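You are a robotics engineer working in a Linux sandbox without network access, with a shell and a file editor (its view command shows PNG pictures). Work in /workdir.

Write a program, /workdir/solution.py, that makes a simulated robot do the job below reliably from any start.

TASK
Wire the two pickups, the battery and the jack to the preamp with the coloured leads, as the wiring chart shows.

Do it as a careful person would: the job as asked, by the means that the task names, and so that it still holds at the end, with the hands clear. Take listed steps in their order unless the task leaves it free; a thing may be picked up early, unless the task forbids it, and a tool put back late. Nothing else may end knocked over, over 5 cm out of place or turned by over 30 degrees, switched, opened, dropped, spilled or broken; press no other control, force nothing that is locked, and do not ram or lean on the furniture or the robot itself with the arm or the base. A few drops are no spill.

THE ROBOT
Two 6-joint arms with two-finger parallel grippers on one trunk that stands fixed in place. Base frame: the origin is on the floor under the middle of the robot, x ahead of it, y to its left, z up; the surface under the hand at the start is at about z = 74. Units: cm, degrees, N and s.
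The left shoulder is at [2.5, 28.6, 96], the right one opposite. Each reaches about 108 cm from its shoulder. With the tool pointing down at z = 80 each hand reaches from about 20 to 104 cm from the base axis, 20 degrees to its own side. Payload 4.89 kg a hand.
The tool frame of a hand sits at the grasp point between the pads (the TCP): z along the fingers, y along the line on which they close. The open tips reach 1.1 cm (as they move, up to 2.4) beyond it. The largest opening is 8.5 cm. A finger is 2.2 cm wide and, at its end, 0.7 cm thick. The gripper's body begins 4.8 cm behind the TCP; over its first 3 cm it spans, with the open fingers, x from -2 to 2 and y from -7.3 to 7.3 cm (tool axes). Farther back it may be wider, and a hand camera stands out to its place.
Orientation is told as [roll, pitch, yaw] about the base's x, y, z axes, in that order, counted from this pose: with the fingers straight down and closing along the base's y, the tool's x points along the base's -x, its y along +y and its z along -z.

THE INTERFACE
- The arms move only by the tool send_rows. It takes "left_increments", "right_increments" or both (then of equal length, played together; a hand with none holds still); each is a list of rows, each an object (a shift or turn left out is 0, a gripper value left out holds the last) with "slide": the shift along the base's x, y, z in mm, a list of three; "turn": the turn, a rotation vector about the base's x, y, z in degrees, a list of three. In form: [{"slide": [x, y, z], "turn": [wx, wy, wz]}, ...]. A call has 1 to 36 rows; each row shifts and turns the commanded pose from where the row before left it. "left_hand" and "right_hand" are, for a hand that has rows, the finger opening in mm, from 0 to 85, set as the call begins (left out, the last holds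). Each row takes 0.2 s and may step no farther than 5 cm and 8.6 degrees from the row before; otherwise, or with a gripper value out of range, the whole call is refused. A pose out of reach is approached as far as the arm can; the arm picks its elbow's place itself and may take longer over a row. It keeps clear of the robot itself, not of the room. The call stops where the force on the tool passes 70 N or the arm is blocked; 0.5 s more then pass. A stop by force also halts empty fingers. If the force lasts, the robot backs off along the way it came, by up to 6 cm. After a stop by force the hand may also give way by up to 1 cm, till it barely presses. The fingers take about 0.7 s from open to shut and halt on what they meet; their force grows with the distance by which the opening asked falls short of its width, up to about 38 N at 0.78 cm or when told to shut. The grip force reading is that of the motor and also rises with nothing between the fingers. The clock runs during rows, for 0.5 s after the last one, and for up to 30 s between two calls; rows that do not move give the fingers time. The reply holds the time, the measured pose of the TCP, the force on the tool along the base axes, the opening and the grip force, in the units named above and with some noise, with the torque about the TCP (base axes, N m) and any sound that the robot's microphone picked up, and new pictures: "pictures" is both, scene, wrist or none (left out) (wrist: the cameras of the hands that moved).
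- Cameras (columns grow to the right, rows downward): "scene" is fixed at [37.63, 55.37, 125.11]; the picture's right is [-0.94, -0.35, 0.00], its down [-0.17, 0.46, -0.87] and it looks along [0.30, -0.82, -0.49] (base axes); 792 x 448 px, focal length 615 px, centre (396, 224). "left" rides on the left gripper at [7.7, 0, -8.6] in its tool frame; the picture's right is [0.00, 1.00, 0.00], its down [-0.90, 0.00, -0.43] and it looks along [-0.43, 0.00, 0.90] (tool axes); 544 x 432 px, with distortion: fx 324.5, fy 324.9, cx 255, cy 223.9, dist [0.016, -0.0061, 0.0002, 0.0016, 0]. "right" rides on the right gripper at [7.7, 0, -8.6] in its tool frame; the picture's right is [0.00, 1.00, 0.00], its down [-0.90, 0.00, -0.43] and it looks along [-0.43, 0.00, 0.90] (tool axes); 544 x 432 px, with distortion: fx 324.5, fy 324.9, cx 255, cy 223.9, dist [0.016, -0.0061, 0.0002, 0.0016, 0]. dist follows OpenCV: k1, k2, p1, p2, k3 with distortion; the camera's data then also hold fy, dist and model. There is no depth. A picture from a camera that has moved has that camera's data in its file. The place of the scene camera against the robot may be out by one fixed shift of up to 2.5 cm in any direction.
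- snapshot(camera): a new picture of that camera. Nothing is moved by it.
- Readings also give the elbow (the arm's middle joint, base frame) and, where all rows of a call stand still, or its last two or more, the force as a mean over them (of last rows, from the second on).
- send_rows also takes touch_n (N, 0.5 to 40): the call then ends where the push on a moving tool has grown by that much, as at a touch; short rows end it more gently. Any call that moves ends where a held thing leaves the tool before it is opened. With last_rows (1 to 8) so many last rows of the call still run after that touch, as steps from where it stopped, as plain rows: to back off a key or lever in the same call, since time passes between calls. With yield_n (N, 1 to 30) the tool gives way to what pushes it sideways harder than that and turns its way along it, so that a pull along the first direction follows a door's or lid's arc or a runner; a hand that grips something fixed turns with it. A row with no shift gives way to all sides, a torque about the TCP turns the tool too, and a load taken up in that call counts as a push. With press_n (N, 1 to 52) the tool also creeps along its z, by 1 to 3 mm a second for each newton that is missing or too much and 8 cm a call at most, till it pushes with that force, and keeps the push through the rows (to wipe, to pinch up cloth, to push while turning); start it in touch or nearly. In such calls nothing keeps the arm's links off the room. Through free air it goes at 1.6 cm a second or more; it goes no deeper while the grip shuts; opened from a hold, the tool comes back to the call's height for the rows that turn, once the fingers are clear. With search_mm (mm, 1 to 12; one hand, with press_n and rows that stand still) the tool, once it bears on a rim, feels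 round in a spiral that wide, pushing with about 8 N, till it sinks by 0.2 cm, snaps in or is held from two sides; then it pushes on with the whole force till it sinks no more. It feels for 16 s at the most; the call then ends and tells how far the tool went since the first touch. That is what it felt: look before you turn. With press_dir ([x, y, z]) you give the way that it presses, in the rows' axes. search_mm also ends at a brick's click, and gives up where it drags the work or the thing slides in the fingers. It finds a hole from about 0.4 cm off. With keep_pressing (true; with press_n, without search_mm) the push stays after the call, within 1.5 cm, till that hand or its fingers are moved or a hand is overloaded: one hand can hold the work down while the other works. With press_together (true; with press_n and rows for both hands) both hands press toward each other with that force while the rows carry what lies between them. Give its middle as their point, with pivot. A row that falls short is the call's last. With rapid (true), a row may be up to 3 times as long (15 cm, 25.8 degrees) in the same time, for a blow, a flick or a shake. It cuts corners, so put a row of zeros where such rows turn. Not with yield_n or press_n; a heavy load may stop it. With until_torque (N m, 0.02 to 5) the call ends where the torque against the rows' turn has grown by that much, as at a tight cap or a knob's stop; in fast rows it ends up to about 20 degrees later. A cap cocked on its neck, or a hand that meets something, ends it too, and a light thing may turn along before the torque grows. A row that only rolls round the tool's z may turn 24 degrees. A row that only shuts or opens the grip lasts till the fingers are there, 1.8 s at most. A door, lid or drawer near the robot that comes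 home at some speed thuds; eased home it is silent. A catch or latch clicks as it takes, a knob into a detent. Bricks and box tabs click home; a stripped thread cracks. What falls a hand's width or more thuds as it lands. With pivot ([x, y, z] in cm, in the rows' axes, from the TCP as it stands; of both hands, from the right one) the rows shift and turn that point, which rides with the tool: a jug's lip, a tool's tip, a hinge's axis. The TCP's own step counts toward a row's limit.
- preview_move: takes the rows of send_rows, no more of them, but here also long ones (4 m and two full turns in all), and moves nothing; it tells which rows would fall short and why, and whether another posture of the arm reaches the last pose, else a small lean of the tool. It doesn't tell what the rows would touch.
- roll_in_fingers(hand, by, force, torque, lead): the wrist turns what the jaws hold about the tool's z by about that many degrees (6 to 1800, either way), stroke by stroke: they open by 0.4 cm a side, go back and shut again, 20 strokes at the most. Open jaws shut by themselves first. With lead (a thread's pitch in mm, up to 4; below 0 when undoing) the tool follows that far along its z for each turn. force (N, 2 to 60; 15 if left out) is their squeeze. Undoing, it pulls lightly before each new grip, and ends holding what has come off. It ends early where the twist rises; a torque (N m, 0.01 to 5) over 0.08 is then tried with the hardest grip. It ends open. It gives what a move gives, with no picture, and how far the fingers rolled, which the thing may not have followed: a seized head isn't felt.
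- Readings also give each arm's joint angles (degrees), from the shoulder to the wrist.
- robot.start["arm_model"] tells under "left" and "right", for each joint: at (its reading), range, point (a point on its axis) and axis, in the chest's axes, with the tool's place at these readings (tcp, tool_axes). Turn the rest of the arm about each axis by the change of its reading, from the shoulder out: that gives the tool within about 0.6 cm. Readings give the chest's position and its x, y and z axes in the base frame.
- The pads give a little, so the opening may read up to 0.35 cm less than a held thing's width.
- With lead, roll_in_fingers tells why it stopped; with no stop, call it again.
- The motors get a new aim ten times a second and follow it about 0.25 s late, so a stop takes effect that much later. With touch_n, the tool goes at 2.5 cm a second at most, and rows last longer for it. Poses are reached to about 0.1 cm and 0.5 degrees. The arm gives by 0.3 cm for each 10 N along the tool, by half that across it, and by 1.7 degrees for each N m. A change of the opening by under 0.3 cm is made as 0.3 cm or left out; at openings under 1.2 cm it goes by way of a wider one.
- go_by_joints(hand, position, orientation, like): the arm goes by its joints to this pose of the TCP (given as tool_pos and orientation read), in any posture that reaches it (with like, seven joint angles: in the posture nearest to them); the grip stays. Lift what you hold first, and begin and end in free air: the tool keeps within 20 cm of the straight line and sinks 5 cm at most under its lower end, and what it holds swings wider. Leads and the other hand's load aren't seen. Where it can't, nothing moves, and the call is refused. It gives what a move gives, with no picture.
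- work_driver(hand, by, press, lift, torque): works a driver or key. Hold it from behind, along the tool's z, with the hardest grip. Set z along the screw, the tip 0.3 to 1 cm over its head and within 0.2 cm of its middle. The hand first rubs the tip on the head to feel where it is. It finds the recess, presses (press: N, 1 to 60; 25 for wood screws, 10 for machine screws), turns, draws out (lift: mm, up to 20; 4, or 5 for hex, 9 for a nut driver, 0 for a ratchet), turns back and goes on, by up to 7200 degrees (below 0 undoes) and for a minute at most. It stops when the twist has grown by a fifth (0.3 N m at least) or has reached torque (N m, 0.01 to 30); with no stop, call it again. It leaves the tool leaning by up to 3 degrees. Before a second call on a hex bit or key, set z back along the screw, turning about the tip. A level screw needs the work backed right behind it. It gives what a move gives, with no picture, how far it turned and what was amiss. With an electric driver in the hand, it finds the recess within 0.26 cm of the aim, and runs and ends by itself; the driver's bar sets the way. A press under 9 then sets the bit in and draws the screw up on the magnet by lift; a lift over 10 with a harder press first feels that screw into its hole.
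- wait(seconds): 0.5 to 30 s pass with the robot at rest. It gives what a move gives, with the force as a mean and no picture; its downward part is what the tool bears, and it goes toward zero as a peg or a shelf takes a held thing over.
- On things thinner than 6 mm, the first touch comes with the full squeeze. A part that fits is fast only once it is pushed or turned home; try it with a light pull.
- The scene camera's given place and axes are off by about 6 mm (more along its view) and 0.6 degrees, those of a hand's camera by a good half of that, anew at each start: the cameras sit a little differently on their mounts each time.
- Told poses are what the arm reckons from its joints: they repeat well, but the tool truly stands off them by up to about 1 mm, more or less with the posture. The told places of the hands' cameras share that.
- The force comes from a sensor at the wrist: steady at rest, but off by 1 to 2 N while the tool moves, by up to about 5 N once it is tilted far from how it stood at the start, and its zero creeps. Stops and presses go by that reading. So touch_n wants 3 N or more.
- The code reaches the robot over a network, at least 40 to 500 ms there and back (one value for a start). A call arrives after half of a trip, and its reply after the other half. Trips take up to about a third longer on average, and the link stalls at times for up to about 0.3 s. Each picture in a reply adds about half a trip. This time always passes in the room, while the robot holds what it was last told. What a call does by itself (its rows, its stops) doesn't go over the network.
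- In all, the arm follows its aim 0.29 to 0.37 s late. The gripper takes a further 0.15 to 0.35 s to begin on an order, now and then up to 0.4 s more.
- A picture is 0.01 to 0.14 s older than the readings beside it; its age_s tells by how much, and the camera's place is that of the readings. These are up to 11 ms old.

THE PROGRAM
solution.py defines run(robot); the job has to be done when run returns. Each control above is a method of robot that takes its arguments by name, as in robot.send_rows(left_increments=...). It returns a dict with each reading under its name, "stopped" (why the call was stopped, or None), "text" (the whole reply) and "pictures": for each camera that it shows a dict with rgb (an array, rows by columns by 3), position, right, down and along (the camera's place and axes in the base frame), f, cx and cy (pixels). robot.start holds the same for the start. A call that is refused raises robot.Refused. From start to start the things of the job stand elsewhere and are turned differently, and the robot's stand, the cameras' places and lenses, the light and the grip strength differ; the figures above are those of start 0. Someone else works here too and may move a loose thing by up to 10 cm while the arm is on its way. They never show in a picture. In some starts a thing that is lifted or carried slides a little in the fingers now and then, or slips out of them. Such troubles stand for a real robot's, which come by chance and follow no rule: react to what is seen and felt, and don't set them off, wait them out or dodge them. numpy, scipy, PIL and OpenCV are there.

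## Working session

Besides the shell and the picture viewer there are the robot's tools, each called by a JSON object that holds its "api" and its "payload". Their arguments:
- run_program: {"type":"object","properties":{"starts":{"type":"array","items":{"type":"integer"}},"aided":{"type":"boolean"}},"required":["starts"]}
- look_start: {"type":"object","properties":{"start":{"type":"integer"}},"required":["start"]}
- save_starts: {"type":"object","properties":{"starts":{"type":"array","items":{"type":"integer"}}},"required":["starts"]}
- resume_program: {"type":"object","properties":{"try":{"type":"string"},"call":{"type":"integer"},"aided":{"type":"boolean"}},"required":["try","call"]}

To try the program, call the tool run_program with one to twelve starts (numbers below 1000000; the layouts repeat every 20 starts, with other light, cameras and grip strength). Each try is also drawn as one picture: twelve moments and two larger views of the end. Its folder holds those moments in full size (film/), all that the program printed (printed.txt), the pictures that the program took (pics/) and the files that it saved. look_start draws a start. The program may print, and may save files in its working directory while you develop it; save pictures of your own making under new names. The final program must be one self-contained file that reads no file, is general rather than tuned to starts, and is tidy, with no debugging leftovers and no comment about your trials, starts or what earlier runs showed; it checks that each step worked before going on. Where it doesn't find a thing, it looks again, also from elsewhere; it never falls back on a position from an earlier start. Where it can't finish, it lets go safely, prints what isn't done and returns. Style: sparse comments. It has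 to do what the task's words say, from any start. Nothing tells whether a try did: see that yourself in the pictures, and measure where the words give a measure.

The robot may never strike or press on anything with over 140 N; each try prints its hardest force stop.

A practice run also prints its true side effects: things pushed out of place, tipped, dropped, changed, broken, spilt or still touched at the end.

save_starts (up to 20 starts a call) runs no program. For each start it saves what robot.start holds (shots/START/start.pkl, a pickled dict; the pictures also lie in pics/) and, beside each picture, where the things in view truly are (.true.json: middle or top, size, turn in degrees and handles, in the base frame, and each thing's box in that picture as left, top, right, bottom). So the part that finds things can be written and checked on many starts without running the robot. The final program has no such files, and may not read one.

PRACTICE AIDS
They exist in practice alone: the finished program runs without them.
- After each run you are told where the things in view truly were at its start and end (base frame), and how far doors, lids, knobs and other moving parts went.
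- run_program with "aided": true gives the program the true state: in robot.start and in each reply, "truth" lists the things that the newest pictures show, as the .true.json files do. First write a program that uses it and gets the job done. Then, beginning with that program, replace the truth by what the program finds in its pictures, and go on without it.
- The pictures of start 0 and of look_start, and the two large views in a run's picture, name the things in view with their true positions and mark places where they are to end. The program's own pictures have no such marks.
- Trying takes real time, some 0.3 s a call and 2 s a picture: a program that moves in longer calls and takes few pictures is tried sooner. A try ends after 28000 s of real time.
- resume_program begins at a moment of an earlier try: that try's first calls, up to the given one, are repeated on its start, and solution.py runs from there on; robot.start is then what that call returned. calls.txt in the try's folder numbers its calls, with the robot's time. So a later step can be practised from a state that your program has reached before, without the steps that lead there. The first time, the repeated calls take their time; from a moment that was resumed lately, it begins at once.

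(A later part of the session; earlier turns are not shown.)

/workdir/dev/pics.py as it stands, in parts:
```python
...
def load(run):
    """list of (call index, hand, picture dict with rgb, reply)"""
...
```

View /workdir/tmp/m.png

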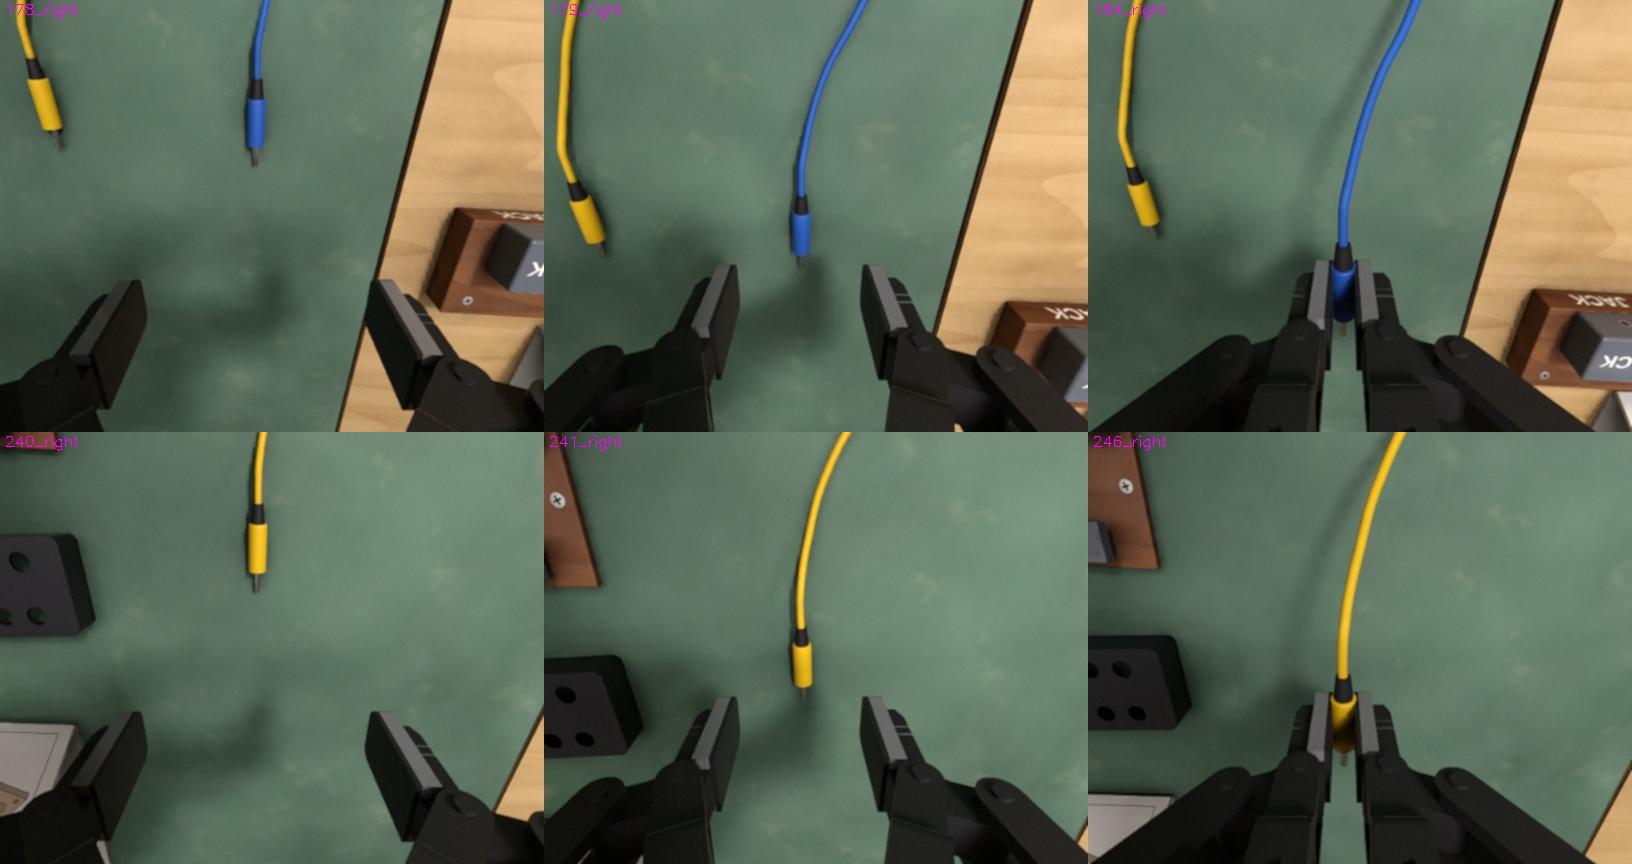

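```bash
cd /workdir && python3 - <<'E'
import pickle, numpy as np
for run,name in (('runs/017_start47','yellow'),('runs/017_start53','blue')):
    L=pickle.load(open(run+'/log.pkl','rb'));B=pickle.load(open(run+'/scenes.pkl','rb'))[0]['board'];last=None
    for i,(n,k,r) in enumerate(L):
        if not r['pictures']: continue
        for t in r.get('truth') or []:
            c=np.array(t['centre'])-B[:3]
            if t['name']==name+' plug' and c[1]<-30 and c[0]>-14:
                print(i+1,round(r['clock']),c.round(2),{a:b for a,b in t.items() if a not in('name','centre','box','boxes','size')}, r.get('right_gripper_width'))
E
```

```text
36 132 [ -4.64 -51.11   0.58] {'yaw': -90.0, 'tilt': 82, 'foot_top_z': [73.7, 75.6]} 8.53
37 135 [ -4.64 -51.11   0.58] {'yaw': -90.0, 'tilt': 82, 'foot_top_z': [73.7, 75.6]} 8.53
38 142 [ -4.64 -51.11   0.58] {'yaw': -90.0, 'tilt': 82, 'foot_top_z': [73.7, 75.6]} 8.53
39 144 [ -4.64 -51.11   0.58] {'yaw': -90.0, 'tilt': 82, 'foot_top_z': [73.7, 75.6]} 8.53
40 153 [ -4.64 -51.11   0.58] {'yaw': -90.0, 'tilt': 82, 'foot_top_z': [73.7, 75.6]} 8.53
41 155 [ -4.64 -51.11   0.58] {'yaw': -90.0, 'tilt': 82, 'foot_top_z': [73.7, 75.6]} 4.99
46 167 [ -4.64 -51.11   0.58] {'yaw': -90.0, 'tilt': 82, 'foot_top_z': [73.7, 75.6]} 0.99
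56 218 [ -4.64 -51.11   0.58] {'yaw': -90.0, 'tilt': 82, 'foot_top_z': [73.7, 75.6]} 8.53
57 220 [ -4.64 -51.11   0.58] {'yaw': -90.0, 'tilt': 82, 'foot_top_z': [73.7, 75.6]} 8.53
59 234 [ -4.64 -51.11   0.58] {'yaw': -90.0, 'tilt': 82, 'foot_top_z': [73.7, 75.6]} 8.53
60 235 [ -4.64 -51.11   0.58] {'yaw': -90.0, 'tilt': 82, 'foot_top_z': [73.7, 75.6]} 8.53
65 247 [ -4.64 -51.11   0.58] {'yaw': -90.0, 'tilt': 82, 'foot_top_z': [73.7, 75.6]} 8.53
71 284 [ -4.64 -51.11   0.58] {'yaw': -90.0, 'tilt': 82, 'foot_top_z': [73.7, 75.6]} 8.53
80 305 [ -4.64 -51.11   0.58] {'yaw': -90.0, 'tilt': 82, 'foot_top_z': [73.7, 75.6]} 8.53
81 308 [ -4.64 -51.11   0.58] {'yaw': -90.0, 'tilt': 82, 'foot_top_z': [73.7, 75.6]} 8.53
82 314 [ -4.64 -51.11   0.58] {'yaw': -90.0, 'tilt': 82, 'foot_top_z': [73.7, 75.6]} 8.53
83 315 [ -4.64 -51.11   0.58] {'yaw': -90.0, 'tilt': 82, 'foot_top_z': [73.7, 75.6]} 8.53
88 327 [ -4.64 -51.11   0.58] {'yaw': -90.0, 'tilt': 82, 'foot_top_z': [73.7, 75.6]} 8.53
90 336 [ -4.64 -51.11   0.58] {'yaw': -90.0, 'tilt': 82, 'foot_top_z': [73.7, 75.6]} 8.53
99 357 [ -4.64 -51.11   0.58] {'yaw': -90.0, 'tilt': 82, 'foot_top_z': [73.7, 75.6]} 8.53
100 359 [ -4.64 -51.11   0.58] {'yaw': -90.0, 'tilt': 82, 'foot_top_z': [73.7, 75.6]} 8.53
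101 364 [ -4.64 -51.11   0.58] {'yaw': -90.0, 'tilt': 82, 'foot_top_z': [73.7, 75.6]} 8.53
102 366 [ -4.64 -51.11   0.58] {'yaw': -90.0, 'tilt': 82, 'foot_top_z': [73.7, 75.6]} 8.53
107 378 [ -4.64 -51.11   0.58] {'yaw': -90.0, 'tilt': 82, 'foot_top_z': [73.7, 75.6]} 8.53
113 414 [ -4.64 -51.11   0.58] {'yaw': -90.0, 'tilt': 82, 'foot_top_z': [73.7, 75.6]} 8.53
120 430 [ -4.64 -51.11   0.58] {'yaw': -90.0, 'tilt': 82, 'foot_top_z': [73.7, 75.6]} 8.53
121 432 [ -4.64 -51.11   0.58] {'yaw': -90.0, 'tilt': 82, 'foot_top_z': [73.7, 75.6]} 8.53
122 437 [ -4.64 -51.11   0.58] {'yaw': -90.0, 'tilt': 82, 'foot_top_z': [73.7, 75.6]} 8.53
123 439 [ -4.64 -51.11   0.58] {'yaw': -90.0, 'tilt': 82, 'foot_top_z': [73.7, 75.6]} 8.53
128 450 [ -4.64 -51.11   0.58] {'yaw': -90.0, 'tilt': 82, 'foot_top_z': [73.7, 75.6]} 8.53
130 463 [ -4.64 -51.11   0.58] {'yaw': -90.0, 'tilt': 82, 'foot_top_z': [73.7, 75.6]} 8.53
137 480 [ -4.64 -51.11   0.58] {'yaw': -90.0, 'tilt': 82, 'foot_top_z': [73.7, 75.6]} 8.53
138 482 [ -4.64 -51.11   0.58] {'yaw': -90.0, 'tilt': 82, 'foot_top_z': [73.7, 75.6]} 8.53
140 489 [ -4.64 -51.11   0.58] {'yaw': -90.0, 'tilt': 82, 'foot_top_z': [73.7, 75.6]} 8.53
141 492 [ -4.64 -51.11   0.58] {'yaw': -90.0, 'tilt': 82, 'foot_top_z': [73.7, 75.6]} 8.53
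142 497 [ -4.64 -51.11   0.58] {'yaw': -90.0, 'tilt': 82, 'foot_top_z': [73.7, 75.6]} 8.53
143 499 [ -4.64 -51.11   0.58] {'yaw': -90.0, 'tilt': 82, 'foot_top_z': [73.7, 75.6]} 5.05
148 511 [ -4.64 -51.11   0.58] {'yaw': -90.0, 'tilt': 82, 'foot_top_z': [73.7, 75.6]} 0.99
154 546 [ -4.64 -51.11   0.58] {'yaw': -90.0, 'tilt': 82, 'foot_top_z': [73.7, 75.6]} 0.99
163 580 [ -4.64 -51.11   0.58] {'yaw': -90.0, 'tilt': 82, 'foot_top_z': [73.7, 75.6]} 8.53
164 582 [ -4.64 -51.11   0.58] {'yaw': -90.0, 'tilt': 82, 'foot_top_z': [73.7, 75.6]} 8.53
165 585 [ -4.64 -51.11   0.58] {'yaw': -90.0, 'tilt': 82, 'foot_top_z': [73.7, 75.6]} 8.53
173 603 [ -4.64 -51.11   0.58] {'yaw': -90.0, 'tilt': 82, 'foot_top_z': [73.7, 75.6]} 8.53
174 605 [ -4.64 -51.11   0.58] {'yaw': -90.0, 'tilt': 82, 'foot_top_z': [73.7, 75.6]} 8.53
175 608 [ -4.64 -51.11   0.58] {'yaw': -90.0, 'tilt': 82, 'foot_top_z': [73.7, 75.6]} 8.53
176 611 [ -4.64 -51.11   0.58] {'yaw': -90.0, 'tilt': 82, 'foot_top_z': [73.7, 75.6]} 8.53
177 614 [ -4.64 -51.11   0.58] {'yaw': -90.0, 'tilt': 82, 'foot_top_z': [73.7, 75.6]} 8.53
178 619 [ -4.64 -51.11   0.58] {'yaw': -90.0, 'tilt': 82, 'foot_top_z': [73.7, 75.6]} 8.53
179 621 [ -4.64 -51.11   0.58] {'yaw': -90.0, 'tilt': 82, 'foot_top_z': [73.7, 75.6]} 8.53
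180 627 [ -4.64 -51.11   0.58] {'yaw': -90.0, 'tilt': 82, 'foot_top_z': [73.7, 75.6]} 8.53
181 628 [ -4.64 -51.11   0.58] {'yaw': -90.0, 'tilt': 82, 'foot_top_z': [73.7, 75.6]} 4.99
186 640 [ -4.64 -51.11   0.58] {'yaw': -90.0, 'tilt': 82, 'foot_top_z': [73.7, 75.6]} 0.96
188 653 [ -4.64 -51.11   0.58] {'yaw': -90.0, 'tilt': 82, 'foot_top_z': [73.7, 75.6]} 0.99
195 668 [ -4.64 -51.11   0.58] {'yaw': -90.0, 'tilt': 82, 'foot_top_z': [73.7, 75.6]} 8.49
196 670 [ -4.64 -51.11   0.58] {'yaw': -90.0, 'tilt': 82, 'foot_top_z': [73.7, 75.6]} 8.49
197 675 [ -4.64 -51.11   0.58] {'yaw': -90.0, 'tilt': 82, 'foot_top_z': [73.7, 75.6]} 8.49
198 678 [ -4.64 -51.11   0.58] {'yaw': -90.0, 'tilt': 82, 'foot_top_z': [73.7, 75.6]} 8.49
199 683 [ -4.64 -51.11   0.58] {'yaw': -90.0, 'tilt': 82, 'foot_top_z': [73.7, 75.6]} 8.49
200 685 [ -4.64 -51.11   0.58] {'yaw': -90.0, 'tilt': 82, 'foot_top_z': [73.7, 75.6]} 4.99
205 696 [ -4.64 -51.11   7.68] {'yaw': -89.0, 'tilt': 82, 'foot_top_z': [80.8, 82.6]} 0.96
211 715 [-12.34 -48.81   0.48] {'yaw': 107.0, 'tilt': 90, 'foot_top_z': [73.8, 75.2]} 8.53
212 717 [-12.34 -48.81   0.48] {'yaw': 107.0, 'tilt': 90, 'foot_top_z': [73.8, 75.2]} 8.53
213 722 [-12.34 -48.81   0.48] {'yaw': 107.0, 'tilt': 90, 'foot_top_z': [73.8, 75.2]} 8.53
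214 724 [-12.34 -48.81   0.48] {'yaw': 107.0, 'tilt': 90, 'foot_top_z': [73.8, 75.2]} 8.53
215 729 [-12.34 -48.81   0.48] {'yaw': 107.0, 'tilt': 90, 'foot_top_z': [73.8, 75.2]} 8.53
216 730 [-12.34 -48.81   0.48] {'yaw': 107.0, 'tilt': 90, 'foot_top_z': [73.8, 75.2]} 5.05
221 742 [-12.24 -48.81   7.58] {'yaw': 106.0, 'tilt': 90, 'foot_top_z': [80.9, 82.3]} 0.96
56 244 [ -4.55 -46.12   0.74] {'yaw': -91.0, 'tilt': 82, 'foot_top_z': [73.7, 75.6]} 8.53
57 247 [ -4.55 -46.12   0.74] {'yaw': -91.0, 'tilt': 82, 'foot_top_z': [73.7, 75.6]} 8.53
59 261 [ -4.55 -46.12   0.74] {'yaw': -91.0, 'tilt': 82, 'foot_top_z': [73.7, 75.6]} 8.53
60 264 [ -4.55 -46.12   0.74] {'yaw': -91.0, 'tilt': 82, 'foot_top_z': [73.7, 75.6]} 8.53
65 278 [ -4.55 -46.12   0.74] {'yaw': -91.0, 'tilt': 82, 'foot_top_z': [73.7, 75.6]} 8.53
71 316 [ -4.55 -46.12   0.74] {'yaw': -91.0, 'tilt': 82, 'foot_top_z': [73.7, 75.6]} 8.53
78 336 [ -4.55 -46.12   0.74] {'yaw': -91.0, 'tilt': 82, 'foot_top_z': [73.7, 75.6]} 8.53
79 338 [ -4.55 -46.12   0.74] {'yaw': -91.0, 'tilt': 82, 'foot_top_z': [73.7, 75.6]} 8.53
80 345 [ -4.55 -46.12   0.74] {'yaw': -91.0, 'tilt': 82, 'foot_top_z': [73.7, 75.6]} 8.53
81 347 [ -4.55 -46.12   0.74] {'yaw': -91.0, 'tilt': 82, 'foot_top_z': [73.7, 75.6]} 8.53
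86 361 [ -4.55 -46.12   0.74] {'yaw': -91.0, 'tilt': 82, 'foot_top_z': [73.7, 75.6]} 8.53
88 372 [ -4.55 -46.12   0.74] {'yaw': -91.0, 'tilt': 82, 'foot_top_z': [73.7, 75.6]} 8.53
95 390 [ -4.55 -46.12   0.74] {'yaw': -91.0, 'tilt': 82, 'foot_top_z': [73.7, 75.6]} 8.53
96 393 [ -4.55 -46.12   0.74] {'yaw': -91.0, 'tilt': 82, 'foot_top_z': [73.7, 75.6]} 8.53
97 399 [ -4.55 -46.12   0.74] {'yaw': -91.0, 'tilt': 82, 'foot_top_z': [73.7, 75.6]} 8.53
98 401 [ -4.55 -46.12   0.74] {'yaw': -91.0, 'tilt': 82, 'foot_top_z': [73.7, 75.6]} 8.53
103 415 [ -4.55 -46.12   0.74] {'yaw': -91.0, 'tilt': 82, 'foot_top_z': [73.7, 75.6]} 8.53
109 453 [ -4.55 -46.12   0.74] {'yaw': -91.0, 'tilt': 82, 'foot_top_z': [73.7, 75.6]} 8.53
116 470 [ -4.55 -46.12   0.74] {'yaw': -91.0, 'tilt': 82, 'foot_top_z': [73.7, 75.6]} 8.53
117 473 [ -4.55 -46.12   0.74] {'yaw': -91.0, 'tilt': 82, 'foot_top_z': [73.7, 75.6]} 8.53
118 479 [ -4.55 -46.12   0.74] {'yaw': -91.0, 'tilt': 82, 'foot_top_z': [73.7, 75.6]} 8.53
119 481 [ -4.55 -46.12   0.74] {'yaw': -91.0, 'tilt': 82, 'foot_top_z': [73.7, 75.6]} 8.53
124 495 [ -4.55 -46.12   0.74] {'yaw': -91.0, 'tilt': 82, 'foot_top_z': [73.7, 75.6]} 8.53
126 508 [ -4.55 -46.12   0.74] {'yaw': -91.0, 'tilt': 82, 'foot_top_z': [73.7, 75.6]} 8.53
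133 525 [ -4.55 -46.12   0.74] {'yaw': -91.0, 'tilt': 82, 'foot_top_z': [73.7, 75.6]} 8.53
134 528 [ -4.55 -46.12   0.74] {'yaw': -91.0, 'tilt': 82, 'foot_top_z': [73.7, 75.6]} 8.53
136 537 [ -4.55 -46.12   0.74] {'yaw': -91.0, 'tilt': 82, 'foot_top_z': [73.7, 75.6]} 8.53
137 539 [ -4.55 -46.12   0.74] {'yaw': -91.0, 'tilt': 82, 'foot_top_z': [73.7, 75.6]} 8.53
138 546 [ -4.55 -46.12   0.74] {'yaw': -91.0, 'tilt': 82, 'foot_top_z': [73.7, 75.6]} 8.53
139 548 [ -4.55 -46.12   0.74] {'yaw': -91.0, 'tilt': 82, 'foot_top_z': [73.7, 75.6]} 4.99
144 561 [ -4.55 -46.12   0.74] {'yaw': -91.0, 'tilt': 82, 'foot_top_z': [73.7, 75.6]} 0.96
150 583 [ -4.55 -46.12   0.74] {'yaw': -91.0, 'tilt': 82, 'foot_top_z': [73.7, 75.6]} 8.53
151 586 [ -4.55 -46.12   0.74] {'yaw': -91.0, 'tilt': 82, 'foot_top_z': [73.7, 75.6]} 8.53
152 592 [ -4.55 -46.12   0.74] {'yaw': -91.0, 'tilt': 82, 'foot_top_z': [73.7, 75.6]} 8.53
153 595 [ -4.55 -46.12   0.74] {'yaw': -91.0, 'tilt': 82, 'foot_top_z': [73.7, 75.6]} 8.53
154 601 [ -4.55 -46.12   0.74] {'yaw': -91.0, 'tilt': 82, 'foot_top_z': [73.7, 75.6]} 8.53
155 603 [ -4.55 -46.12   0.74] {'yaw': -91.0, 'tilt': 82, 'foot_top_z': [73.7, 75.6]} 5.04
160 617 [ -4.55 -46.12   0.74] {'yaw': -91.0, 'tilt': 82, 'foot_top_z': [73.7, 75.6]} 0.96
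166 656 [ -4.55 -46.12   0.74] {'yaw': -91.0, 'tilt': 82, 'foot_top_z': [73.7, 75.6]} 0.96
173 675 [ -4.55 -46.12   0.74] {'yaw': -91.0, 'tilt': 82, 'foot_top_z': [73.7, 75.6]} 8.53
174 678 [ -4.55 -46.12   0.74] {'yaw': -91.0, 'tilt': 82, 'foot_top_z': [73.7, 75.6]} 8.53
175 684 [ -4.55 -46.12   0.74] {'yaw': -91.0, 'tilt': 82, 'foot_top_z': [73.7, 75.6]} 8.53
176 686 [ -4.55 -46.12   0.74] {'yaw': -91.0, 'tilt': 82, 'foot_top_z': [73.7, 75.6]} 5.04
181 700 [ -4.55 -46.12   0.74] {'yaw': -91.0, 'tilt': 82, 'foot_top_z': [73.7, 75.6]} 0.96
183 706 [ -4.55 -46.12   0.74] {'yaw': -91.0, 'tilt': 82, 'foot_top_z': [73.7, 75.6]} 0.96
192 739 [ -4.55 -46.12   0.74] {'yaw': -91.0, 'tilt': 82, 'foot_top_z': [73.7, 75.6]} 8.48
193 742 [ -4.55 -46.12   0.74] {'yaw': -91.0, 'tilt': 82, 'foot_top_z': [73.7, 75.6]} 8.48
194 748 [ -4.55 -46.12   0.74] {'yaw': -91.0, 'tilt': 82, 'foot_top_z': [73.7, 75.6]} 8.48
195 750 [ -4.55 -46.12   0.74] {'yaw': -91.0, 'tilt': 82, 'foot_top_z': [73.7, 75.6]} 8.48
196 756 [ -4.55 -46.12   0.74] {'yaw': -91.0, 'tilt': 82, 'foot_top_z': [73.7, 75.6]} 8.48
197 758 [ -4.55 -46.12   0.74] {'yaw': -91.0, 'tilt': 82, 'foot_top_z': [73.7, 75.6]} 4.99
202 772 [ -4.55 -46.12   7.74] {'yaw': -88.0, 'tilt': 82, 'foot_top_z': [80.7, 82.6]} 0.99
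```

```bash
cd /workdir && wc -l src/*.py && cat build.sh && cat dev/hook.py
```

```text
  109 src/a_head.py
  311 src/b_see.py
  111 src/c_scene.py
  131 src/d_arm.py
  517 src/e_job.py
 1179 total
#!/bin/bash
cd /workdir; cat src/[a-z]_*.py dev/hook.py > solution.py; python3 -m py_compile solution.py && wc -l solution.py


import pickle as _pickle, traceback as _tb
_state = {"robot": None}
def note(*items):
    r = _state["robot"]
    def f(x):
        if isinstance(x, np.ndarray): return str(np.round(x.astype(float), 2).tolist()).replace(", ", ",")
        if isinstance(x, (float, np.floating)): return f"{x:.2f}"
        return str(x).replace(", ", ",")
    with open("notes.txt", "a") as out: print(f"[{len(r.log)} {r.clock:.0f}s]", *map(f, items), file=out)
def note_scene(job, scene):
    r = _state["robot"]; b = job.board
    note("SCENE", *[f"{c[0].upper()}" + "".join("(%.0f,%.0f,%.0f%s%s)" % (*(e.plug - b.pose)[:2], wrap(e.plug[3]), " LR"[e.side], "" if e.seen else "?") for e in es) for c, es in scene.ends.items()])
    _state.setdefault("scenes", []).append(dict(call=len(r.log), views=[v.picture["position"] for v in scene.views], board=b.pose, cams={a.name: (a.camera.mount, a.camera.bench) for a in job.arms}, seated=set(job.seated), ends={c: [(e.plug, e.cord, e.seen) for e in es] for c, es in scene.ends.items()}))
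class _Spy:
    def __init__(s, robot):
        s.robot, s.log, s.clock, s.pics = robot, [], 0, 0
        s.start, s.Refused = robot.start, robot.Refused
    def __getattr__(s, name):
        def call(**k):
            r = getattr(s.robot, name)(**k)
            c = dict(r); c["pictures"] = {n: {a: b for a, b in p.items() if a != "rgb"} for n, p in (r.get("pictures") or {}).items()}
            s.pics += len(c["pictures"])
            s.log.append((name, k, c)); s.clock = r.get("clock", s.clock)
            odd = [l for l in r["text"].split("\n") if l.startswith("heard") or "out of reach" in l]
            if r.get("stopped") and "changed by as much" not in r["stopped"]: odd.append(r["stopped"][:150])
            if odd: note("   *", *odd)
            return r
        return call
_run = run
def run(robot):
    spy = _state["robot"] = _Spy(robot)
    try: _run(spy)
    except Exception: print(_tb.format_exc())
    finally:
        _pickle.dump(spy.log, open("log.pkl", "wb")); _pickle.dump(_state.get("scenes"), open("scenes.pkl", "wb"))
        print(len(spy.log), "calls", spy.pics, "pictures", len(_state.get("scenes", [])), "scenes")
```

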